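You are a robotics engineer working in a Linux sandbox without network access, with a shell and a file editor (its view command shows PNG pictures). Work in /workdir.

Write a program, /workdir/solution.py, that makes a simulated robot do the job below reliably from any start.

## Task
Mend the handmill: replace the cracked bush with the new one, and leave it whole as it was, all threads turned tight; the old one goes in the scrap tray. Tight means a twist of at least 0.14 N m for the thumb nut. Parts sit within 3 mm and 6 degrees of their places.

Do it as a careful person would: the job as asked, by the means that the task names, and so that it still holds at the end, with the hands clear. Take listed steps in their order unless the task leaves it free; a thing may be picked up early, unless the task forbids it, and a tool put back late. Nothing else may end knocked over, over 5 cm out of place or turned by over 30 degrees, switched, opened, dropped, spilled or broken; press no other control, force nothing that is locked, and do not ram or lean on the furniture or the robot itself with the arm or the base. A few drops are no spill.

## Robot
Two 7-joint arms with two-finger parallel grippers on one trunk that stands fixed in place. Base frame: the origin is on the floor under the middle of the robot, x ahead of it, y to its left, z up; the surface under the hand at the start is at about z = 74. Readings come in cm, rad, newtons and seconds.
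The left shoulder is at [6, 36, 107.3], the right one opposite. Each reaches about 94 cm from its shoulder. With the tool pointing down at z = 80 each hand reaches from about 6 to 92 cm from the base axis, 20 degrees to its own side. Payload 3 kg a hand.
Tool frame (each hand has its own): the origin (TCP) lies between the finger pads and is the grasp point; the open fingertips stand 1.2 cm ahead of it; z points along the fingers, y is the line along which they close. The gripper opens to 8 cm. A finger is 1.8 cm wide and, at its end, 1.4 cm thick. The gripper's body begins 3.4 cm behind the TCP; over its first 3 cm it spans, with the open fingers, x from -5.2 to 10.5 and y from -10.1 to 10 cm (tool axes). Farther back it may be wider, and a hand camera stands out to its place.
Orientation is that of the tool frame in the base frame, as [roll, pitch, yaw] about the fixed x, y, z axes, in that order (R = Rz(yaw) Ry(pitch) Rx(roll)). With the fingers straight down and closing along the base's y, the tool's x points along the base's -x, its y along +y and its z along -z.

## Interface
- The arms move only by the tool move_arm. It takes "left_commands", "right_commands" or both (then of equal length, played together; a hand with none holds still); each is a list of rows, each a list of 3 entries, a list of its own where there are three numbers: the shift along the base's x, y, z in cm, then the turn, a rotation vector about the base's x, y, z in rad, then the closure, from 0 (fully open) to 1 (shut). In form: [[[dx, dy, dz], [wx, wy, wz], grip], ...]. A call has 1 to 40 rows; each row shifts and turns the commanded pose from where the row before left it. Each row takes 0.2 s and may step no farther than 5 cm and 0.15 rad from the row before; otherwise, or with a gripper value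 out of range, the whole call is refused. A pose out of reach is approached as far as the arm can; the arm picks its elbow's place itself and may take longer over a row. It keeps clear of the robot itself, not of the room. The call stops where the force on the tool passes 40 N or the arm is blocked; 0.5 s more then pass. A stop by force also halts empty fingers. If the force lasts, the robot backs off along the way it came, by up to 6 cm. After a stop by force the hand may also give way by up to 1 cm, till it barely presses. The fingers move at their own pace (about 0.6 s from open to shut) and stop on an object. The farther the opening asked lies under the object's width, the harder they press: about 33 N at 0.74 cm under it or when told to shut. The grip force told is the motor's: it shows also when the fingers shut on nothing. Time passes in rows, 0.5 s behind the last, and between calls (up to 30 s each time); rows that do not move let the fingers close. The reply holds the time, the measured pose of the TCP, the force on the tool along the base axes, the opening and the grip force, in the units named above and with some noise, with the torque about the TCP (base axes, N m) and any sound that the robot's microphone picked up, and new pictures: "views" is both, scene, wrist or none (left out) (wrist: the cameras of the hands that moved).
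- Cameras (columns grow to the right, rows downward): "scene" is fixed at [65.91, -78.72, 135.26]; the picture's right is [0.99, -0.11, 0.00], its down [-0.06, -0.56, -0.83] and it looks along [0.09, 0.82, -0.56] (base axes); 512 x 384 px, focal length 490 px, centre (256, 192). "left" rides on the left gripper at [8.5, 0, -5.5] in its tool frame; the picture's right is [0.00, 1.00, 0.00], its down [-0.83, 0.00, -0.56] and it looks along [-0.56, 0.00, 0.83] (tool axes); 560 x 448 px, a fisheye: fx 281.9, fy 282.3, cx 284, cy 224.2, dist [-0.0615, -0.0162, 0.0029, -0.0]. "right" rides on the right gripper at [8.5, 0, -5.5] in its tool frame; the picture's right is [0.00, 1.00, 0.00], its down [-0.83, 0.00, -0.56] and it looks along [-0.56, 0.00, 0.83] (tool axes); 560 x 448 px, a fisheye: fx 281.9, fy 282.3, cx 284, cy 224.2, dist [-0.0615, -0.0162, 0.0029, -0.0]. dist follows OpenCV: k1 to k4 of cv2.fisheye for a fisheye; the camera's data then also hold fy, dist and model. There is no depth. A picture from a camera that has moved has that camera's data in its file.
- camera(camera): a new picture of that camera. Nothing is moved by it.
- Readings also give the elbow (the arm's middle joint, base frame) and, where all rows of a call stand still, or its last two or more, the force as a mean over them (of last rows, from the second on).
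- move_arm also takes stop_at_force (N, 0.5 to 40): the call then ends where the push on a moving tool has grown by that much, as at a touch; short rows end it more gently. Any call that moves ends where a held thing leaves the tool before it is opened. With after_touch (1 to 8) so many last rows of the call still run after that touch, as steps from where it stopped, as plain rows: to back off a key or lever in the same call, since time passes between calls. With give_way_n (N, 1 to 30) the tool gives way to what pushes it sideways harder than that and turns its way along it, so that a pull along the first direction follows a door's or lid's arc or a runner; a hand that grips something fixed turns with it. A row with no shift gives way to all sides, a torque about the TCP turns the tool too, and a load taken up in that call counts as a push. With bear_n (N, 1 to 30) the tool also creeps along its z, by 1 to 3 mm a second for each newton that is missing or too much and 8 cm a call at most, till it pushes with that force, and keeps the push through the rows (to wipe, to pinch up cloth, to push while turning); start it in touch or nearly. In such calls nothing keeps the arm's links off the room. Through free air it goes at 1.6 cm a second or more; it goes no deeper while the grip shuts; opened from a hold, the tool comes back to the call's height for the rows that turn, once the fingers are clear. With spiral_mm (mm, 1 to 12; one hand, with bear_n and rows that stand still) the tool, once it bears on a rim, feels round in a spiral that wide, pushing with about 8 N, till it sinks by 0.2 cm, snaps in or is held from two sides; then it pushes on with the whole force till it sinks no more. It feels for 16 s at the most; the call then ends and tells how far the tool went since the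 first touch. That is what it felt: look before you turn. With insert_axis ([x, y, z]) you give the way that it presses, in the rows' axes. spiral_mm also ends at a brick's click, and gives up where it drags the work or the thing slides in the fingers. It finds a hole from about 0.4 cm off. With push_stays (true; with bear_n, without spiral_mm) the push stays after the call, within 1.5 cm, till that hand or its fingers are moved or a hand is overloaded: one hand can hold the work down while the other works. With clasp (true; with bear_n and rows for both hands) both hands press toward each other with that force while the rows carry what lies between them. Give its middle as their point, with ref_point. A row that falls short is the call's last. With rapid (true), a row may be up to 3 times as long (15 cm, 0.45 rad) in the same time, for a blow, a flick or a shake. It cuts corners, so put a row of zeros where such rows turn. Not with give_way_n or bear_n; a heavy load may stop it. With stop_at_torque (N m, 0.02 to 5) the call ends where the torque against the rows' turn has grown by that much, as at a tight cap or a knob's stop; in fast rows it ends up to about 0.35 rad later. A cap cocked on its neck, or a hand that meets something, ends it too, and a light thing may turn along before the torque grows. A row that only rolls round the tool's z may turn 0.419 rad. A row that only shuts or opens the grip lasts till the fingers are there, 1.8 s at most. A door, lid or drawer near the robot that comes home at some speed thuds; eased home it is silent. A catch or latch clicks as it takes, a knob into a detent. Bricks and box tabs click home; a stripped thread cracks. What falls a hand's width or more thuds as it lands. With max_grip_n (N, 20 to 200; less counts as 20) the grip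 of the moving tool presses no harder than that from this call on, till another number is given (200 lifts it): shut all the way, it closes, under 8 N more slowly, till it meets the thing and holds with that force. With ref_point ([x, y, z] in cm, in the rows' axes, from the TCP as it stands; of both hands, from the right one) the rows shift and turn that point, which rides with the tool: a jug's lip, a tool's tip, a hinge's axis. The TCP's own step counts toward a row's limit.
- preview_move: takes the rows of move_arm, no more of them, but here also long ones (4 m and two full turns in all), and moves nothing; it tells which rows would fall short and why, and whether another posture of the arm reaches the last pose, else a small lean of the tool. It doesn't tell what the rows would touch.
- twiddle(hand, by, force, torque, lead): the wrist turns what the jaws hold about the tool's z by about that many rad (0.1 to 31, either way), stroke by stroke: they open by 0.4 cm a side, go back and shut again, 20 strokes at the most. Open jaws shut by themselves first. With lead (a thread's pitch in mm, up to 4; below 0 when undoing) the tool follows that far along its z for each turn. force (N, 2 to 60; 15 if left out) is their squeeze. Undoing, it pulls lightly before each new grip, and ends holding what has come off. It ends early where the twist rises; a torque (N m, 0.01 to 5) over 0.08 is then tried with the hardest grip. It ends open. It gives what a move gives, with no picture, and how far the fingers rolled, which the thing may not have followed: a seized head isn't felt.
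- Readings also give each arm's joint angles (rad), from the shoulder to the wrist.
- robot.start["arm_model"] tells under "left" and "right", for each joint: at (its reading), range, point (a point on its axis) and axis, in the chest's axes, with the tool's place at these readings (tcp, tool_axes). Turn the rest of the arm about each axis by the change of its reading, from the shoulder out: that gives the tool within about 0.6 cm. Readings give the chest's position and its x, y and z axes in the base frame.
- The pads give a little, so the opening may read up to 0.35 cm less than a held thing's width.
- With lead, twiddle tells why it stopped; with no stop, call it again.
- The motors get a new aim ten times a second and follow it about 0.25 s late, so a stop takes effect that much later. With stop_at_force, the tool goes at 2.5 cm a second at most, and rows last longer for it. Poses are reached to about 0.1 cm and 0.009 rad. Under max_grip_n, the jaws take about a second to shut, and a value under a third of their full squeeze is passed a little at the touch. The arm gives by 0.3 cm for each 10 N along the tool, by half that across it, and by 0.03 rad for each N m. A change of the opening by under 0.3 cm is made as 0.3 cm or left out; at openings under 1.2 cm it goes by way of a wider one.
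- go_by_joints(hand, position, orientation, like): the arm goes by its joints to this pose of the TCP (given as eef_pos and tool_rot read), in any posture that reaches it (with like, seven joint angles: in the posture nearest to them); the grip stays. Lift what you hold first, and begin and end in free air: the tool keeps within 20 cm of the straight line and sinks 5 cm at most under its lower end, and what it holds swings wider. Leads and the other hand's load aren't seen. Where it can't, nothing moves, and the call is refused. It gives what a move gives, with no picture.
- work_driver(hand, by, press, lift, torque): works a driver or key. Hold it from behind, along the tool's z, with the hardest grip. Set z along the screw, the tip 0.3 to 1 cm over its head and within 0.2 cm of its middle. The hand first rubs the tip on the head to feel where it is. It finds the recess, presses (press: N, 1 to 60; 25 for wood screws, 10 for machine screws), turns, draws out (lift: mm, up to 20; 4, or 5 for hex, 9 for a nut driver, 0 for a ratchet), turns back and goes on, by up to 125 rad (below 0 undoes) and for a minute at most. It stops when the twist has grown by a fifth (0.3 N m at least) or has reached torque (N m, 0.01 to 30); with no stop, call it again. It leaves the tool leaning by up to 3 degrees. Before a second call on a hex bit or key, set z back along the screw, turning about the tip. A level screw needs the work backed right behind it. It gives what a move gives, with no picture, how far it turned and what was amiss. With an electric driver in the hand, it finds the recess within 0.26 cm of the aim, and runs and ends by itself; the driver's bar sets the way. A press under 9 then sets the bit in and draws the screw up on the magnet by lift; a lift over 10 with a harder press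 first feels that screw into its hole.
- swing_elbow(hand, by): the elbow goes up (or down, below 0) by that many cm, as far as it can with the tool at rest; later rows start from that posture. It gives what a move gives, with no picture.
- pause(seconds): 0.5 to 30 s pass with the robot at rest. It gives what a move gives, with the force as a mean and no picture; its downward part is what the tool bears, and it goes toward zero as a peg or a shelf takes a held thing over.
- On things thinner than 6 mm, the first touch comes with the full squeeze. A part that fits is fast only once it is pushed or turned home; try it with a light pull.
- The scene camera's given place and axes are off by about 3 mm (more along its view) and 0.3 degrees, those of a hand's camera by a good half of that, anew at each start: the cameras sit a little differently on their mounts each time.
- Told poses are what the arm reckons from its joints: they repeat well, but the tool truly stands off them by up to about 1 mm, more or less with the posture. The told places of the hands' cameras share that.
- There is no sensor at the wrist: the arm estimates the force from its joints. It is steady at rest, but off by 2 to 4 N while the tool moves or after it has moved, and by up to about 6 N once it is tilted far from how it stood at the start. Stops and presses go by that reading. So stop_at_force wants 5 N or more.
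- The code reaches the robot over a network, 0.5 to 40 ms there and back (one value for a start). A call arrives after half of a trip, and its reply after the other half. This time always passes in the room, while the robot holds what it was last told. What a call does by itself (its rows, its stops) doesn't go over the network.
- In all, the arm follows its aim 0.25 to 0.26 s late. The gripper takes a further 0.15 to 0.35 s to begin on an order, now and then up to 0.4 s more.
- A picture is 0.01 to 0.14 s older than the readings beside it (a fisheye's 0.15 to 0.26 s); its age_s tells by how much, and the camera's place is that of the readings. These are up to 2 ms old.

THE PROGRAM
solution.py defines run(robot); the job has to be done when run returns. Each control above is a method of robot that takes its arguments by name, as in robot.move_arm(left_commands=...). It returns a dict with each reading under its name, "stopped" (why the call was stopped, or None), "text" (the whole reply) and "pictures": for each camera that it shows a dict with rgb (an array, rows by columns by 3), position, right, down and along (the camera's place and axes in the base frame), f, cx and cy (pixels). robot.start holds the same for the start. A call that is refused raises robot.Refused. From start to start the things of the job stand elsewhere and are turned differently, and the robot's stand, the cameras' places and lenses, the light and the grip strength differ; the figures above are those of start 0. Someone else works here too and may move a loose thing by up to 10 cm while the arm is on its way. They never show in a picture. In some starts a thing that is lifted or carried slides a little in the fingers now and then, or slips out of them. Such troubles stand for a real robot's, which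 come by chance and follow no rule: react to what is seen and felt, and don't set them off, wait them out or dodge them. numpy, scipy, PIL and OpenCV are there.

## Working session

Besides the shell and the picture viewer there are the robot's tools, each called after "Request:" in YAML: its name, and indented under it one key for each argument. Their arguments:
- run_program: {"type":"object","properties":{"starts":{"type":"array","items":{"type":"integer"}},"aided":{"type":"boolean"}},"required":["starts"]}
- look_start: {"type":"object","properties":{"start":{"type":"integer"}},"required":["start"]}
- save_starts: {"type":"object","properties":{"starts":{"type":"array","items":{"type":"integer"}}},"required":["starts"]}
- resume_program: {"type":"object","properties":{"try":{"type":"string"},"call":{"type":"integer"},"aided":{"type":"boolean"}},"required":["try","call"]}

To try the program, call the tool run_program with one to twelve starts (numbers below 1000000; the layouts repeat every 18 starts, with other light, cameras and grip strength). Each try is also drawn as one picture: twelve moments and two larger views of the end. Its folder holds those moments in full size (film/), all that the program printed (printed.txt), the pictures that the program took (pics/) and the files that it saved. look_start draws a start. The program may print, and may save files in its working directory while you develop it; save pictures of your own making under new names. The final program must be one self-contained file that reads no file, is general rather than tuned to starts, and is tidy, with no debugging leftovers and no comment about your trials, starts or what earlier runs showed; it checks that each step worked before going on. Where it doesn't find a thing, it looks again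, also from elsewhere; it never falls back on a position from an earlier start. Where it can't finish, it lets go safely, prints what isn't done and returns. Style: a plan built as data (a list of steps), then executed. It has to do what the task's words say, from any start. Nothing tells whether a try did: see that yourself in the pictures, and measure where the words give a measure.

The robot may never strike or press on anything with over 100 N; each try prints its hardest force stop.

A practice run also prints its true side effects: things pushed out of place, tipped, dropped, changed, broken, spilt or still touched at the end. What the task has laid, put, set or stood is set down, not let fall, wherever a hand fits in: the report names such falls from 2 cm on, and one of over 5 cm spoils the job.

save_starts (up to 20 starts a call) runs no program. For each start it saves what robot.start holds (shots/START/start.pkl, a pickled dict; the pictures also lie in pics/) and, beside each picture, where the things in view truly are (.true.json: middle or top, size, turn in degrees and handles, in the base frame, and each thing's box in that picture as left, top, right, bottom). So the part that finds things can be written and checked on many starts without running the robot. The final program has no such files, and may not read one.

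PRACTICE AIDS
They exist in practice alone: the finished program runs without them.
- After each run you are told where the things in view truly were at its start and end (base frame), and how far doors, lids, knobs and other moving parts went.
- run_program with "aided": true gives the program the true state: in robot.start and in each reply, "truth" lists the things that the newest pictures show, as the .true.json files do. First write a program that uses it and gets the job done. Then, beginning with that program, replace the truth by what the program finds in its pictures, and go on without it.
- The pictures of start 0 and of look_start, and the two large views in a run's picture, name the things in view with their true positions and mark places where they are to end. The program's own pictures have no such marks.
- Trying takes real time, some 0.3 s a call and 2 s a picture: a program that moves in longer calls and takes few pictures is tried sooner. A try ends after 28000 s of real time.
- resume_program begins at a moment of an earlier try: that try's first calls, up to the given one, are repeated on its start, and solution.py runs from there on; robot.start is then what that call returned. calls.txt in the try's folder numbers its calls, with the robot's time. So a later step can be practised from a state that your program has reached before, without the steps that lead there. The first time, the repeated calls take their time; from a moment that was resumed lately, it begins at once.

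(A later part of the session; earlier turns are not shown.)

Request:
run_program:
  starts: [522,523,524,525,526,527,1528,1529,1530,1531,1532,1533]

```text
start 522: the program ran to its end; ended at 602 s after 212 calls; force stops 0; side effects: none; picture: runs/031_start522/film.png
truly, at the start (base frame, cm): bed stone middle [78.9, -14.7, 79.6], turned -36.0 degrees; new bush middle [72.4, -31.6, 75.8], turned 96.0 degrees; runner stone middle [78.9, -14.7, 84.5], turned 114.0 degrees; thumb nut middle [78.9, -14.7, 84.9], turned -36.0 degrees; cracked bush middle [78.9, -14.7, 80.8], turned -36.0 degrees; scrap tray top [89.0, 16.6, 74.4], turned -59.0 degrees; scrap tray middle [89.0, 16.6, 75.1], turned -59.0 degrees
truly, at the end (base frame, cm): bed stone middle [78.9, -14.7, 79.6], turned -36.0 degrees; new bush middle [79.0, -14.7, 80.8], turned 128.0 degrees; runner stone middle [78.9, -14.6, 84.5], turned 114.0 degrees; thumb nut middle [78.9, -14.7, 84.9], turned -111.0 degrees; cracked bush middle [89.1, 16.4, 76.2], turned 25.0 degrees; scrap tray top [89.0, 16.6, 74.4], turned -59.0 degrees
602 Done: the handmill is mended.

start 523: the program ran to its end; ended at 538 s after 201 calls; force stops 0; side effects: none; picture: runs/031_start523/film.png
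truly, at the start (base frame, cm): bed stone middle [81.0, -11.9, 79.6], turned -88.0 degrees; new bush middle [58.2, -12.2, 75.8], turned 137.0 degrees; runner stone middle [81.0, -11.8, 84.5], turned 62.0 degrees; thumb nut middle [81.0, -11.9, 84.9], turned -88.0 degrees; cracked bush middle [81.0, -11.9, 80.8], turned -88.0 degrees; scrap tray top [70.2, 7.1, 74.4], turned -92.0 degrees; scrap tray middle [70.2, 7.1, 75.1], turned -92.0 degrees
truly, at the end (base frame, cm): bed stone middle [81.0, -11.9, 79.6], turned -89.0 degrees; new bush middle [81.0, -11.8, 80.8], turned 132.0 degrees; runner stone middle [81.0, -11.8, 84.5], turned 62.0 degrees; thumb nut middle [81.0, -11.9, 84.9], turned -23.0 degrees; cracked bush middle [70.0, 6.9, 76.2], turned -92.0 degrees; scrap tray top [70.2, 7.1, 74.4], turned -92.0 degrees
538 Done: the handmill is mended.

start 524: the program ran to its end; ended at 565 s after 213 calls; force stops 0; side effects: none; picture: runs/031_start524/film.png
truly, at the start (base frame, cm): bed stone middle [70.1, -18.6, 79.6], turned -118.0 degrees; new bush middle [88.4, -11.3, 75.8], turned -85.0 degrees; runner stone middle [70.1, -18.6, 84.5], turned 32.0 degrees; thumb nut middle [70.1, -18.6, 84.9], turned -118.0 degrees; cracked bush middle [70.1, -18.6, 80.8], turned -118.0 degrees; scrap tray top [67.6, 9.1, 74.4], turned -83.0 degrees; scrap tray middle [67.6, 9.1, 75.1], turned -83.0 degrees
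truly, at the end (base frame, cm): bed stone middle [70.1, -18.6, 79.6], turned -119.0 degrees; new bush middle [70.1, -18.6, 80.8], turned 110.0 degrees; runner stone middle [70.1, -18.7, 84.5], turned 31.0 degrees; thumb nut middle [70.1, -18.6, 84.9], turned -35.0 degrees; cracked bush middle [67.5, 9.2, 76.2], turned -97.0 degrees; scrap tray top [67.6, 9.1, 74.4], turned -83.0 degrees
565 Done: the handmill is mended.

start 525: the program ran to its end; ended at 617 s after 229 calls; force stops 0; side effects: none; picture: runs/031_start525/film.png
truly, at the start (base frame, cm): bed stone middle [80.0, -6.7, 79.6], turned -37.0 degrees; new bush middle [79.9, -29.2, 75.8], turned 115.0 degrees; runner stone middle [80.0, -6.7, 84.5], turned 113.0 degrees; thumb nut middle [80.0, -6.7, 84.9], turned -37.0 degrees; cracked bush middle [80.0, -6.7, 80.8], turned -37.0 degrees; scrap tray top [86.1, 17.4, 74.4], turned -70.0 degrees; scrap tray middle [86.1, 17.4, 75.1], turned -70.0 degrees
truly, at the end (base frame, cm): bed stone middle [79.9, -6.7, 79.6], turned -37.0 degrees; new bush middle [79.9, -6.7, 80.8], turned 134.0 degrees; runner stone middle [79.9, -6.7, 84.5], turned 113.0 degrees; thumb nut middle [79.9, -6.7, 84.9], turned -118.0 degrees; cracked bush middle [86.3, 17.5, 76.2], turned -20.0 degrees; scrap tray top [86.1, 17.4, 74.4], turned -70.0 degrees
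617 Done: the handmill is mended.

start 526: the program ran to its end; ended at 698 s after 303 calls; force stops 0; side effects: none; picture: runs/031_start526/film.png
truly, at the start (base frame, cm): bed stone middle [75.2, -1.4, 79.6], turned -123.0 degrees; new bush middle [74.5, -21.4, 75.8], turned -21.0 degrees; runner stone middle [75.2, -1.4, 84.5], turned 27.0 degrees; thumb nut middle [75.2, -1.4, 84.9], turned -123.0 degrees; cracked bush middle [75.2, -1.4, 80.8], turned -123.0 degrees; scrap tray top [72.9, 23.0, 74.4], turned -124.0 degrees; scrap tray middle [72.9, 23.0, 75.1], turned -124.0 degrees
truly, at the end (base frame, cm): bed stone middle [75.2, -1.5, 79.6], turned -123.0 degrees; new bush middle [75.2, -1.5, 80.8], turned -9.0 degrees; runner stone middle [75.1, -1.5, 84.5], turned 27.0 degrees; thumb nut middle [75.2, -1.5, 84.9], turned -22.0 degrees; cracked bush middle [72.8, 23.0, 76.2], turned -104.0 degrees; scrap tray top [72.9, 23.0, 74.4], turned -124.0 degrees
479  the runner does not stay where it is put
698 Done: the handmill is mended.

start 527: the program ran to its end; ended at 543 s after 199 calls; force stops 0; side effects: none; picture: runs/031_start527/film.png
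truly, at the start (base frame, cm): bed stone middle [64.3, 5.1, 79.6], turned -96.0 degrees; new bush middle [80.7, 4.8, 75.8], turned 137.0 degrees; runner stone middle [64.3, 5.2, 84.5], turned 54.0 degrees; thumb nut middle [64.3, 5.1, 84.9], turned -96.0 degrees; cracked bush middle [64.3, 5.1, 80.8], turned -96.0 degrees; scrap tray top [78.0, 24.3, 74.4], turned -78.0 degrees; scrap tray middle [78.0, 24.3, 75.1], turned -78.0 degrees
truly, at the end (base frame, cm): bed stone middle [64.3, 5.1, 79.6], turned -96.0 degrees; new bush middle [64.4, 5.1, 80.8], turned 138.0 degrees; runner stone middle [64.4, 5.1, 84.5], turned 54.0 degrees; thumb nut middle [64.3, 5.1, 84.9], turned 122.0 degrees; cracked bush middle [78.0, 24.3, 76.2], turned -76.0 degrees; scrap tray top [78.0, 24.3, 74.4], turned -78.0 degrees
543 Done: the handmill is mended.

start 1528: the program ran to its end; ended at 594 s after 244 calls; force stops 0; side effects: none; picture: runs/031_start1528/film.png
truly, at the start (base frame, cm): bed stone middle [76.4, -4.0, 79.6], turned -74.0 degrees; new bush middle [91.6, -25.6, 75.8], turned -179.0 degrees; runner stone middle [76.4, -4.0, 84.5], turned 76.0 degrees; thumb nut middle [76.4, -4.0, 84.9], turned -74.0 degrees; cracked bush middle [76.4, -4.0, 80.8], turned -74.0 degrees; scrap tray top [64.8, 16.1, 74.4], turned -127.0 degrees; scrap tray middle [64.8, 16.1, 75.1], turned -127.0 degrees
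truly, at the end (base frame, cm): bed stone middle [76.5, -4.0, 79.6], turned -75.0 degrees; new bush middle [76.5, -4.0, 80.8], turned -65.0 degrees; runner stone middle [76.5, -3.9, 84.5], turned 75.0 degrees; thumb nut middle [76.5, -4.0, 84.9], turned -7.0 degrees; cracked bush middle [64.6, 16.0, 76.2], turned -72.0 degrees; scrap tray top [64.8, 16.1, 74.4], turned -127.0 degrees
594 Done: the handmill is mended.

start 1529: the program ran to its end; ended at 629 s after 249 calls; force stops 0; side effects: none; picture: runs/031_start1529/film.png
truly, at the start (base frame, cm): bed stone middle [68.4, -20.6, 79.6], turned -84.0 degrees; new bush middle [57.4, -36.8, 75.8], turned -178.0 degrees; runner stone middle [68.4, -20.6, 84.5], turned 66.0 degrees; thumb nut middle [68.4, -20.6, 84.9], turned -84.0 degrees; cracked bush middle [68.4, -20.6, 80.8], turned -84.0 degrees; scrap tray top [77.5, 7.8, 74.4], turned -94.0 degrees
truly, at the end (base frame, cm): bed stone middle [68.3, -20.6, 79.6], turned -85.0 degrees; new bush middle [68.3, -20.5, 80.8], turned -165.0 degrees; runner stone middle [68.4, -20.5, 84.5], turned 64.0 degrees; thumb nut middle [68.3, -20.6, 84.9], turned -48.0 degrees; cracked bush middle [77.3, 5.6, 76.2], turned 111.0 degrees; scrap tray top [77.5, 7.8, 74.4], turned -94.0 degrees
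362  the thumb nut slipped out of the fingers
629 Done: the handmill is mended.

start 1530: the program ran to its end; ended at 602 s after 214 calls; force stops 0; side effects: none; picture: runs/031_start1530/film.png
truly, at the start (base frame, cm): bed stone middle [78.9, -14.6, 79.6], turned -36.0 degrees; new bush middle [72.4, -31.6, 75.8], turned 96.0 degrees; runner stone middle [78.9, -14.6, 84.5], turned 114.0 degrees; thumb nut middle [78.9, -14.6, 84.9], turned -36.0 degrees; scrap tray top [89.0, 16.6, 74.4], turned -59.0 degrees; scrap tray middle [89.0, 16.6, 75.1], turned -59.0 degrees
truly, at the end (base frame, cm): bed stone middle [78.8, -14.7, 79.6], turned -36.0 degrees; runner stone middle [78.8, -14.6, 84.5], turned 114.0 degrees; thumb nut middle [78.8, -14.7, 84.9], turned -85.0 degrees; cracked bush middle [89.1, 16.6, 76.2], turned 25.0 degrees; scrap tray top [89.0, 16.6, 74.4], turned -59.0 degrees
602 Done: the handmill is mended.

start 1531: the program ran to its end; ended at 554 s after 202 calls; force stops 0; side effects: none; picture: runs/031_start1531/film.png
truly, at the start (base frame, cm): bed stone middle [81.0, -11.9, 79.6], turned -88.0 degrees; new bush middle [58.2, -12.2, 75.8], turned 137.0 degrees; runner stone middle [81.0, -11.8, 84.5], turned 62.0 degrees; thumb nut middle [81.0, -11.9, 84.9], turned -88.0 degrees; cracked bush middle [81.0, -11.9, 80.8], turned -88.0 degrees; scrap tray top [70.2, 7.1, 74.4], turned -92.0 degrees; scrap tray middle [70.2, 7.1, 75.1], turned -92.0 degrees
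truly, at the end (base frame, cm): bed stone middle [81.0, -11.9, 79.6], turned -88.0 degrees; new bush middle [80.9, -11.9, 80.8], turned 129.0 degrees; runner stone middle [81.1, -11.8, 84.5], turned 62.0 degrees; thumb nut middle [81.0, -11.9, 84.9], turned -13.0 degrees; cracked bush middle [70.0, 7.0, 76.2], turned -71.0 degrees; scrap tray top [70.2, 7.1, 74.4], turned -92.0 degrees
554 Done: the handmill is mended.

start 1532: the program ran to its end; ended at 555 s after 206 calls; force stops 0; side effects: none; picture: runs/031_start1532/film.png
truly, at the start (base frame, cm): bed stone middle [70.1, -18.6, 79.6], turned -118.0 degrees; new bush middle [88.5, -11.3, 75.8], turned -85.0 degrees; runner stone middle [70.1, -18.6, 84.5], turned 32.0 degrees; thumb nut middle [70.1, -18.6, 84.9], turned -118.0 degrees; cracked bush middle [70.1, -18.6, 80.8], turned -118.0 degrees; scrap tray top [67.6, 9.2, 74.4], turned -83.0 degrees; scrap tray middle [67.6, 9.2, 75.1], turned -83.0 degrees
truly, at the end (base frame, cm): bed stone middle [70.1, -18.6, 79.6], turned -118.0 degrees; new bush middle [70.1, -18.7, 80.8], turned 111.0 degrees; runner stone middle [70.2, -18.6, 84.5], turned 31.0 degrees; thumb nut middle [70.1, -18.6, 84.9], turned -29.0 degrees; cracked bush middle [67.7, 9.1, 76.2], turned -97.0 degrees; scrap tray top [67.6, 9.2, 74.4], turned -83.0 degrees
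554 Done: the handmill is mended.

start 1533: the program ran to its end; ended at 1745 s after 554 calls; force stops 0; side effects: none; picture: runs/031_start1533/film.png
truly, at the start (base frame, cm): bed stone middle [80.0, -6.7, 79.6], turned -37.0 degrees; new bush middle [79.9, -29.2, 75.8], turned 115.0 degrees; runner stone middle [80.0, -6.7, 84.5], turned 113.0 degrees; thumb nut middle [80.0, -6.7, 84.9], turned -37.0 degrees; cracked bush middle [80.0, -6.7, 80.8], turned -37.0 degrees; scrap tray top [86.1, 17.4, 74.4], turned -70.0 degrees
truly, at the end (base frame, cm): bed stone middle [80.1, -6.7, 79.6], turned -37.0 degrees; new bush middle [80.1, -6.8, 80.8], turned 126.0 degrees; runner stone middle [56.6, 5.1, 76.2], turned 64.0 degrees; thumb nut middle [57.9, -11.1, 75.0], turned -19.0 degrees; cracked bush middle [86.4, 17.4, 76.2], turned -20.0 degrees; scrap tray top [86.1, 17.4, 74.4], turned -70.0 degrees
356  the runner slipped out of the fingers
405  the runner slipped out of the fingers
626  the runner is nowhere to be seen
856  the runner is nowhere to be seen
1065  the runner is nowhere to be seen
1283  the runner is nowhere to be seen
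1496  the runner is nowhere to be seen
1734  the runner is nowhere to be seen
1745 Not done: put the runner back; put the thumb nut back a
```

```bash
cd /workdir && ls runs | tail -15 && wc -l src/*.py && cat build.sh
```

```text
030_start519
030_start520
030_start521
031_start1528
031_start1529
031_start1530
031_start1531
031_start1532
031_start1533
031_start522
031_start523
031_start524
031_start525
031_start526
031_start527
  238 src/a_shapes.py
  146 src/b_view.py
  131 src/c_find.py
  198 src/d_arm.py
  243 src/e_scene.py
  257 src/f_plan.py
  616 src/g_job.py
 1829 total
#!/bin/bash
# build.sh [dev [scenario files]]
cd /workdir
if [ "$1" = dev ]; then shift; cat src/*.py dev/harness.py "$@" > solution.py; else cat src/*.py > solution.py; fi
python3 -m py_compile solution.py && wc -l solution.py
```

```bash
cd /workdir && cat src/g_job.py
```

```text
# ---------------------------------------------------------------- the work

STATIONS = [(56, 22, 111, 0), (70, 12, 106, -25), (52, 8, 104, 30)]
PROBES = sorted(grid(0.46, 0.15), key=lambda shift: math.hypot(shift[0], 1.3 * shift[1]))
TIGHT = 0.14
TRIES = 8


class Job:
    def __init__(self, robot):
        self.arms = [Arm(robot, 'left'), Arm(robot, 'right')]
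        self.scene = Scene()
        self.planner = Planner(self.scene, self.arms)
        self.load = None
        self.astray, self.unmoved, self.detour = set(), set(), []

    # moving

    def make_way(self, arm):
        """Takes the other hand out of this one's way, and eases this arm if it is wound up."""
        for other in self.arms:
            if other is not arm and not other.is_home:
                self.go_home(other)
        if arm.winding > 1.3 and not self.load:
            self.go_home(arm)

    def go_home(self, arm):
        try:
            self.fly(arm, arm.home, None)
        except Trouble:
            arm.go(raised(arm.aim, max(self.scene.top() + 12.0 - arm.aim[2, 3], 0.0)))
            if arm.pose[2, 3] > self.scene.top() + 8.0:
                arm.unwind()
            if not arm.is_home:
                raise
        if arm.winding > 0.55:
            arm.unwind()

    def choose(self, ways):
        """The first way whose poses its arm says it can go through, or None."""
        for way in itertools.islice(ways, 30):
            self.make_way(way.arm)
            if way.arm.previews_well(way.poses):
                return way
        return None

    def travel(self, arm, goal, opening=None):
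        """Takes a hand to a pose through free air."""
        self.make_way(arm)
        self.fly(arm, goal, opening)

    def fly(self, arm, goal, opening):
        load = self.load if self.load and self.load.arm is arm else None
        stopped = arm.follow(self.planner.route(arm, goal, load))
        self.check_load()
        if stopped:
            raise Trouble('the %s hand was stopped on its way: %s' % (arm.side, stopped))
        if opening is not None and opening != arm.opening:
            arm.set_fingers(opening)

    def hover(self, arm, tool, opening, name):
        """Brings the open hand above a part, after a look from above all things; returns a close picture."""
        height = max(HOVER, self.scene.top() + 3.0 - tool[2, 3])
        self.travel(arm, raised(backed(tool, HOVER), height - HOVER), opening)
        view = arm.look()
        self.confirm_neighbours(view, name)
        if height > HOVER + 2.0:
            arm.go(backed(tool, HOVER), step=2.5)
            view = arm.look()
        return view

    def come_down(self, arm, tool):
        """Brings the open hand down around a part, feeling its way for the last of it."""
        arm.go(backed(tool, arm.aim[2, 3] - tool[2, 3]))
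        if arm.go(backed(tool, 4.5), step=1.5) or arm.go(tool, step=0.5, stop_at_force=10):
            arm.go(backed(arm.aim, 4.0), step=0.5, stop_at_force=20)
            raise Trouble('the %s hand met something on its way down' % arm.side)
        arm.settle(tool)

    # looking

    def overview(self, station):
        views = []
        for arm in self.arms:
            x, y, z, yaw = station
            self.travel(arm, frame([x, y * arm.sign, z], down(yaw * arm.sign)), opening=8.0)
            views.append(arm.look())
        return views

    def look_at(self, point, arms, count, unlike=()):
        """Up to so many pictures of a point from different sides."""
        views = []
        while len(views) < count:
            taken = [*unlike, *views]
            option = self.planner.lookout(point, arms, taken) or self.planner.lookout(point, arms, taken, apart=18.0)
            if option is None:
                break
            self.travel(*option, opening=8.0)
            views.append(option[0].look())
        return views

    def study(self, point, unlike=()):
        """Two close pictures of a point. They agree only once the mounts of their cameras are measured."""
        views = self.look_at(point, self.arms, 2, unlike)
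        for arm in self.arms:
            if not arm.calibrated and any(view.mount is arm.mount for view in views):
                self.measure_bed(arm)
        return views

    def cargo(self):
        return [Thing(SHAPES[self.load.name], self.load.arm.pose @ self.load.pose)] if self.load else []

    def lose(self, name):
        self.scene.missing.add(name)
        raise Trouble('the %s is not where it was' % name)

    def confirm(self, name, view):
        """Measures a thing anew where it is thought to be; returns how it has shifted."""
        before = self.scene.poses[name]
        pose, share = self.scene.measure(name, view, self.cargo())
        if share > GOOD_FIT:
            self.scene.put(name, pose)
        elif name not in self.unmoved:
            self.lose(name)
        return self.scene.poses[name] @ inverse(before)

    def confirm_neighbours(self, view, *but):
        """Makes sure that the things near the hand are still where they were."""
        scene = self.scene
        for name, pose in scene.poses.items():
            if name in (*but, *scene.missing, *self.unmoved) or (name in PARTS and scene.place_of(name) != 'table'):
                continue
            shown = len(outline(SHAPES[name], pose, view, [*scene.things(name), *self.cargo()])[0])
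            if (level_distance(pose[:3, 3], view.hand.pose[:3, 3]) < 24 and shown > 0.6 * len(SHAPES[name].fixed_edges)
                    and scene.measure(name, view, self.cargo())[1] < 0.25):
                self.lose(name)

    def inspect(self, name, place):
        """Looks closely at a place; yields the share and the pose of what may be the part there.

        A sighting that doesn't satisfy is looked at from further sides; if they agree, their shares add up.
        """
        scene = self.scene
        views = self.study(place)
        if not views:
            return
        spots = scene.spots(views, name, place)
        nearest = next((spot for spot in spots if level_distance(spot, place) < 5), place)
        for spot in [nearest] + [spot for spot in spots[:1] if 5 < level_distance(spot, place) < 16]:
            pose, share = scene.identify(name, spot, views)
            if share < FAIR_FIT or not scene.is_credible(name, pose, views):
                continue
            yield share, pose
            middle = apply(pose, SHAPES[name].middle)
            if further := self.study(middle, unlike=views):
                again, more = scene.identify(name, middle, further)
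                if more > FAIR_FIT and np.linalg.norm(apply(again, SHAPES[name].middle) - middle) < 0.6:
                    yield share + more, again if more > share else pose

    def sightings(self, name, near, views):
        """Inspects what the views show close by, then the place itself, then the table farther and farther."""
        tried = []
        for station, reach in zip([None, *STATIONS], (32, 45, 60, 90)):
            views = self.overview(station) if station else views
            places = [place for place in (self.scene.spots(views, name, near) if views else [])
                      if level_distance(place, near) < reach
                      and min(level_distance(place, arm.shoulder) for arm in self.arms) < 98
                      and all(level_distance(place, other) > 2 for other in tried)][:3]
            tried += places
            for place in places + [near + 1.5 * UP] * (station is None):
                yield from self.inspect(name, place)

    def find_part(self, name, near, views):
        """Finds a part: the first thing that surely is it, or else the likeliest."""
        best = (GOOD_FIT, None)
        for sighting in self.sightings(name, near, views):
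            best = max(best, sighting, key=lambda found: found[0])
            if best[0] > SURE_FIT:
                break
        if best[1] is None:
            raise Trouble('the %s is nowhere to be seen' % name)
        self.scene.put(name, self.scene.levelled(name, best[1]))

    def search(self, name):
        """Looks for a thing around the place it was last seen at, then all over the table."""
        last = np.array([*self.scene.poses[name][:2, 3], TABLE])
        last = last + self.scene.ground(last) * UP
        views = self.look_at(last + 10 * UP, self.arms, 2)
        if name in PARTS:
            return self.find_part(name, last, views)
        find = self.find_mill if name == 'bed' else self.find_tray
        if not (views and find(views)) and not any(find(self.overview(station)) for station in STATIONS):
            raise Trouble('the %s is nowhere to be seen' % name)

    def find_tray(self, views):
        pose = self.scene.find_tray(views)
        if pose is not None:
            self.scene.put('tray', pose)
        return pose is not None

    def find_mill(self, views):
        """Finds the bed in the views and measures it from close by, with the runner if that is on it."""
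        scene = self.scene
        pose = scene.find_bed(views)
        if pose is None:
            return False
        scene.put('bed', pose)
        scene.missing.add('bed')
        close = self.measure_bed(min(self.arms, key=lambda arm: level_distance(arm.shoulder, pose[:3, 3])))
        if close and 'runner' in scene.stack():
            runner, share = scene.turn_runner(scene.on_axis(PLATEAU), close, [0, 0, 0, 0, 0, 4])
            if share > GOOD_FIT:
                scene.put('runner', runner)
                scene.runner_yaw = heading(runner[:3, 0])
        return bool(close)

    def measure_bed(self, arm):
        """Measures the bed from three sides, and with it how the hand's camera sits on its mount.

        Returns the pictures, or None if they don't show the bed.
        """
        views = self.look_at(self.scene.on_axis(12.5)[:3, 3], [arm], 3)
        if not (views and self.scene.fit_bed_and_mount(views)):
            return None
        arm.distrust = 0.0
        return views

    def calibrate(self, arm):
        if not self.measure_bed(arm):
            arm.distrust *= 4
            self.lose('bed')

    # holding

    def check_load(self):
        """Raises if the part that was held has left the fingers."""
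        load = self.load
        if load and load.arm.gap < 1.3:
            self.load = None
            self.scene.poses[load.name] = load.arm.pose @ load.pose
            self.scene.missing.add(load.name)
            self.astray.add(load.name)
            raise Trouble('the %s slipped out of the fingers' % load.name)

    def measure_load(self):
        """Measures how the part sits in the fingers, where it may have slid; returns the picture."""
        arm, name = self.load.arm, self.load.name
        view = arm.look()
        self.check_load()
        pose, doubt = arm.pose @ self.load.pose, [0.3, 0.3, 0.3, 3, 3, 3 * (name == 'runner')]
        across = unit(np.cross(arm.pose[:3, 1], UP))
        slides = np.array([z * UP + x * across for z in np.arange(-3.0, 0.61, 0.12)
                           for x in np.arange(-0.48, 0.49, 0.12)])
        best, share = best_fit(SHAPES[name], [pose], [view], slides, doubt, self.scene.things())
        if share < 0.7:
            pitched = [arm.pose @ frame(axes=turn([0, pitch, 0])) @ self.load.pose for pitch in range(-30, 31, 6)]
            other = best_fit(SHAPES[name], pitched, [view], slides, doubt, self.scene.things())
            best, share = other if other[1] > share + 0.05 else (best, share)
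        if share > 0.45:
            self.load = self.load._replace(pose=inverse(arm.pose) @ best)
        return view

    def take_hold(self, arm, name, width):
        """Shuts the fingers on a part, which centres it between them."""
        arm.set_fingers(0.0)
        if abs(arm.gap - width) > 0.75:
            arm.set_fingers(width + FINGER_PLAY)
            self.lose(name)
        self.unmoved.discard(name)
        pose = squared(name, inverse(arm.pose) @ self.scene.poses.pop(name))
        self.load = Load(arm, name, pose, max(width, arm.gap))

    def pick(self, name, grip):
        scene, arm = self.scene, grip.arm
        scene.put(name, grip.pose)
        place = scene.place_of(name)
        view = self.hover(arm, grip.tool, grip.width + FINGER_PLAY, 'bed' if place == 'spindle' else name)
        shift = self.confirm('bed', view) if place == 'spindle' else self.confirm(name, view)
        if place == 'spindle' and name == 'runner':
            shift = self.confirm(name, view) @ shift
        self.come_down(arm, shift @ grip.tool)
        self.take_hold(arm, name, grip.width)
        if place in ('spindle', 'mill'):
            rise = SPINDLE_TIP + 0.5 - PARTS[name].seat - PARTS[name].mouth if place == 'spindle' else 2.5
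            stuck = arm.feel(rise, force=25, step=0.5)
            self.check_load()
            if stuck:
                self.let_go()
                scene.missing.add(name)
                raise Trouble('the %s is caught on the mill' % name)

    def let_go(self):
        """Opens the fingers where the part is."""
        arm, name, pose, width = self.load
        self.scene.put(name, arm.pose @ pose)
        arm.set_fingers(min(width + FINGER_PLAY, 8.0))
        self.load = None

    def load_above(self, target):
        """How far the held part's lowest point is above where it is in the target pose."""
        shape = SHAPES[self.load.name]
        return shape.lowest(self.load.arm.pose @ self.load.pose) - shape.lowest(target)

    def lower(self, target):
        """Lowers the held part until it rests where it is meant to."""
        arm, tool = self.load.arm, target @ inverse(self.load.pose)
        arm.go(raised(tool, arm.aim[2, 3] - tool[2, 3]), step=1.0)
        for _ in range(4):
            above = self.load_above(target)
            touched = above > 1.7 and arm.feel(1.5 - above, step=0.5) or arm.feel(-min(above, 1.5) - 1.0)
            self.check_load()
            if touched and self.load_above(target) > 0.3:
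                self.measure_load()
            if touched and self.load_above(target) < 0.6:
                return
        raise Trouble('the %s does not come to rest' % self.load.name)

    def slip_over_spindle(self, target):
        """Lowers the held part onto the spindle; where it lands on the tip, tries again a little aside."""
        arm, part = self.load.arm, PARTS[self.load.name]
        start, mouth = SPINDLE_TIP + 0.5 - part.mouth - part.seat, part.mouth * UP
        for probe in PROBES:
            tool = target @ inverse(self.load.pose)
            if not arm.reaches(raised(tool, start), TIGHT_SLACK):
                tool = frame(apply(target, mouth) - apply(arm.aim @ self.load.pose, mouth)) @ arm.aim
            tool = raised(frame(yawed(heading(tool[:3, 1]) - 90) @ probe) @ tool, start)
            arm.go(raised(tool, max(arm.aim[2, 3] - tool[2, 3], 0)), step=1.0)
            arm.go(tool, step=0.5, stop_at_force=7)
            self.check_load()
            arm.settle(tool, apply(self.load.pose, mouth))
            above = start
            for force in (7.0, 13.0):
                arm.feel(-above - 0.15, force)
                self.check_load()
                self.measure_load()
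                above = (arm.pose @ self.load.pose - target)[2, 3]
                if above < 0.25 or (above < start - 1.5 and self.load_above(target) < 0.6):
                    return
                if above > start - 0.9:
                    break
            arm.feel(start - above, force=25, step=0.5)
            self.check_load()
        raise Trouble('the %s does not go onto the spindle' % self.load.name)

    def put_down(self, goal, target):
        scene, (arm, name, _, _) = self.scene, self.load
        rise = self.planner.rise(name, goal) if goal == 'spindle' else 4.0
        self.travel(arm, raised(target @ inverse(self.load.pose), 3.0 if name == 'thumb nut' else rise))
        view = self.measure_load()
        holder = {'spindle': 'bed', 'tray': 'tray'}.get(goal)
        if holder:
            target = self.confirm(holder, view) @ target
        self.confirm_neighbours(view, holder)
        (self.slip_over_spindle if goal == 'spindle' else self.lower)(target)
        self.let_go()
        self.astray.discard(name)
        scene.put(name, settled(name, target))
        if arm.go(raised(arm.aim, HOVER), step=1.5):
            raise Trouble('the %s hand was held back' % arm.side)
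        self.confirm(name, arm.look())

    def unload(self, goals):
        """Sets the held part down at the first of the goals that its hand can serve."""
        arm = self.load.arm
        for goal in dict.fromkeys(goals):
            way = self.choose(self.planner.placings(self.load, goal, arm.pose[:3, 3]))
            if way and (goal != 'spindle' or arm.calibrated):
                return self.put_down(goal, way.choice)
        raise Trouble('there is no place to set the %s down' % self.load.name)

    # turning the nut

    def at_nut(self):
        """Brings a hand's open fingers around the nut; returns the hand and its pose there."""
        while (way := self.choose(self.planner.wrenches())) and not way.arm.calibrated:
            self.calibrate(way.arm)
        if way is None:
            raise Trouble('no hand can turn the nut')
        arm, tool = way.arm, way.choice
        view = self.hover(arm, tool, NUT_OPENING + 0.6, 'bed')
        tool = self.confirm('bed', view) @ tool
        self.confirm('runner', view)
        self.come_down(arm, tool)
        return arm, arm.aim

    def strokes_between(self, height):
        """How many strokes the nut is away from this height on the thread."""
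        return int(abs(self.scene.poses['thumb nut'][2, 3] - TABLE - height) / PITCH * 360 / STROKE)

    def strokes(self, arm, middle, sense, count, push=0.0):
        """Turns the nut by so many strokes, anticlockwise for sense 1, pushing it down by so much."""
        swing = 20.5 if lean(middle) > 179.5 and not push else 8.0
        first, last = spun(middle, -sense * STROKE / 2), spun(middle, sense * STROKE / 2)
        pushed = [raised(first, -push)] if push else []
        forth = [first, *pushed, *arm.way(raised(first, -push), raised(last, -push), swing=swing)]
        back = [forth[-1], *arm.way(forth[-1], first, swing=swing)]
        for done in range(0, count, 4):
            poses = [arm.aim, *arm.way(arm.aim, first), *forth]
            openings = [NUT_OPENING] * (len(poses) - len(forth)) + [0.0] * len(forth)
            more = min(count - done, 4) - 1
            openings += ([NUT_OPENING] * len(back) + [0.0] * len(forth)) * more
            if arm.follow(poses + (back + forth) * more, openings) or abs(arm.gap - PARTS['thumb nut'].width) > 0.4:
                arm.set_fingers(NUT_OPENING + 0.6)
                self.lose('thumb nut')

    @staticmethod
    def comes_off(arm):
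        """Pulls lightly at the nut, and goes on lifting if it follows."""
        start, before = arm.aim, arm.pose[2, 3]
        arm.go(raised(start, 0.3), step=0.1)
        if arm.pose[2, 3] - before > 0.15 and not arm.feel(1.0, step=0.15):
            return True
        arm.go(start, step=0.2)
        return False

    @staticmethod
    def slow_stroke(arm, middle, opening):
        """A tightening stroke in short steps; returns the gaps and the twists read after them."""
        arm.set_fingers(NUT_OPENING)
        arm.go(spun(middle, STROKE / 2))
        arm.set_fingers(opening)
        readings = []
        for angle in np.linspace(STROKE / 2, -STROKE / 2, 9)[1:]:
            arm.go(spun(middle, angle), swing=4.0)
            readings.append((arm.gap, arm.reading('ft_torque')[2]))
        return np.transpose(readings)

    def is_tight(self, arm, middle):
        """A tight nut stands while the pads ride over its knurl, and bears more than the twist asked."""
        gaps, twists = self.slow_stroke(arm, middle, 0.0)
        if (gaps - np.minimum.accumulate(gaps)).max() < 0.035:
            return False
        _, idle = self.slow_stroke(arm, middle, NUT_OPENING)
        return np.mean(twists - idle) > TIGHT

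    def nut_height(self, arm):
        """Lets go of the nut and measures how far it stands above its seat."""
        scene = self.scene
        arm.set_fingers(NUT_OPENING + 0.6)
        arm.go(raised(arm.aim, HOVER), step=1.5)
        view = arm.look()
        self.confirm('bed', view)
        pose, share = best_fit(NUT, [scene.on_axis(NUT_SEAT)], [view], np.outer(np.arange(-0.3, 1.6, 0.1), UP),
                               [0.02, 0.02, 0.3, 0, 0, 0], scene.things('thumb nut'))
        if share < GOOD_FIT:
            self.lose('thumb nut')
        scene.put('thumb nut', pose)
        return pose[2, 3] - TABLE - NUT_SEAT

    # the steps

    def take_stock(self):
        scene = self.scene
        for station in STATIONS:
            scene.forget()
            views = self.overview(station)
            scene.chart_table(views)
            bed = scene.find_bed(views)
            if bed is None or not self.find_tray(views):
                continue
            scene.put('bed', bed)
            for name, height in (('cracked bush', PLATEAU), ('runner', PLATEAU), ('thumb nut', NUT_SEAT)):
                scene.put(name, scene.on_axis(height))
            scene.chart_table(views)
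            if self.find_mill(views) and scene.runner_yaw is not None:
                return self.find_part('new bush', bed[:3, 3], views)
        scene.forget()
        raise Trouble('the mill or the tray is nowhere to be seen')

    def unscrew(self):
        name = 'thumb nut'
        if self.load or self.scene.place_of(name) != 'spindle':
            return
        arm, middle = self.at_nut()
        self.strokes(arm, middle, 1, self.strokes_between(THREAD_START) - 6)
        for _ in range(16):
            self.strokes(arm, middle, 1, 3)
            held = inverse(arm.pose) @ self.scene.on_axis(THREAD_START)
            if self.comes_off(arm):
                del self.scene.poses[name]
                self.load = Load(arm, name, held, PARTS[name].width)
                return self.check_load()
        self.nut_height(arm)
        raise Trouble('the thumb nut does not come off')

    def is_at(self, name, goal):
        scene = self.scene
        if self.load or scene.place_of(name) != goal:
            return False
        pose = scene.poses[name]
        if goal == 'spindle':
            askew = name == 'runner' and abs(wrap(heading(pose[:3, 0]) - scene.runner_yaw)) > 4
            return standing(pose) and pose[2, 3] - TABLE < PARTS[name].seat + 0.3 and not askew
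        return goal == 'tray' or standing(pose)

    def bring(self, name, goal):
        """Takes a part to the goal: by way of the table where it must be stood up or change hands.

        A part that has merely fallen into its place is taken up again and set down properly.
        """
        scene = self.scene
        for _ in range(6):
            there = self.is_at(name, goal)
            if there and name not in self.astray:
                return
            stages = [goal] if there else list(dict.fromkeys([goal, 'middle', 'table']))
            if not self.load:
                if goal == 'spindle' and lean(scene.poses[name]) > 35:
                    stages = ['table']
                while stages and not (way := self.choose(self.planner.transfers(name, stages[0]))):
                    del stages[0]
                if not way:
                    return None if there else self.out_of_reach(name)
                if 'spindle' in (stages[0], scene.place_of(name)) and not way.arm.calibrated:
                    self.calibrate(way.arm)
                    continue
                self.pick(name, way.choice)
            self.unload([*stages, 'table'])
        raise Trouble('the %s does not stay where it is put' % name)

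    def out_of_reach(self, name):
        """Gives up on a part for now. If the runner may be in the way, plans to take that elsewhere."""
        scene, stack = self.scene, self.scene.stack()
        beside = level_distance(scene.poses[name][:3, 3], scene.poses['bed'][:3, 3]) < 15
        if name != 'runner' and name not in stack and not self.detour:
            if 'runner' in stack and beside:
                self.astray.add(name)
                self.detour = [('runner', 'table'), (name, 'table')] + [('runner', 'spindle')] * ('new bush' in stack)
            elif 'runner' not in stack and scene.hindrance(name, scene.poses['runner'][:3, 3]) > 2:
                self.astray.add('runner')
                self.detour = [('runner', 'table')]
        scene.missing.add(name)
        raise Trouble('no hand can take the %s' % name)

    def screw_tight(self):
        self.bring('thumb nut', 'spindle')
        arm, middle = self.at_nut()
        self.strokes(arm, middle, -1, 3, push=0.12)
        self.strokes(arm, middle, -1, self.strokes_between(NUT_SEAT) - 7)
        for _ in range(10):
            if self.is_tight(arm, middle):
                break
            self.strokes(arm, middle, -1, 2)
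        else:
            self.nut_height(arm)
            raise Trouble('the thumb nut does not get tight')
        if self.nut_height(arm) > 0.25:
            raise Trouble('the thumb nut is tight above its seat')

    def withdraw(self):
        for arm in self.arms:
            self.go_home(arm)

    # getting over troubles

    def recover(self):
        """Finds again what has been lost, with both hands free. What was only hard to see is noted as unmoved."""
        scene = self.scene
        if scene.missing and self.load:
            self.unload(['table'])
        for name in SHAPES:
            if name in scene.missing and name in scene.poses:
                before = scene.poses[name]
                self.unmoved.discard(name)
                self.search(name)
                if name not in self.astray and np.linalg.norm((scene.poses[name] - before)[:3, 3]) < 0.7:
                    self.unmoved.add(name)
        while self.detour:
            self.bring(*self.detour[0])
            del self.detour[0]

    def attempt(self, action, arguments):
        self.unmoved.clear()
        for _ in range(TRIES):
            try:
                self.recover()
                action(self, *arguments)
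                return True
            except Trouble as trouble:
                print('   ', trouble)
        return False

    def give_up(self):
        """Sets down what is held, or else opens the fingers, and takes the hands away."""
        ways_out = (lambda: self.load and self.unload(['table']), lambda: self.load and self.let_go(), self.withdraw)
        for way_out in ways_out:
            try:
                way_out()
            except Trouble as trouble:
                print('   ', trouble)


PLAN = [
    ('find the mill, the tray and the new bush', Job.take_stock),
    ('unscrew the thumb nut', Job.unscrew),
    ('lay the thumb nut aside', Job.bring, 'thumb nut', 'table'),
    ('lift off the runner', Job.bring, 'runner', 'table'),
    ('put the cracked bush in the scrap tray', Job.bring, 'cracked bush', 'tray'),
    ('put the new bush on the spindle', Job.bring, 'new bush', 'spindle'),
    ('put the runner back', Job.bring, 'runner', 'spindle'),
    ('put the thumb nut back and turn it tight', Job.screw_tight),
    ('take the hands away', Job.withdraw),
]


def run(robot):
    job = Job(robot)
    for index, (title, action, *arguments) in enumerate(PLAN):
        print(title)
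        if not job.attempt(action, arguments):
            job.give_up()
            print('Not done:', '; '.join(step[0] for step in PLAN[index:]))
            return
    print('Done: the handmill is mended.')
```

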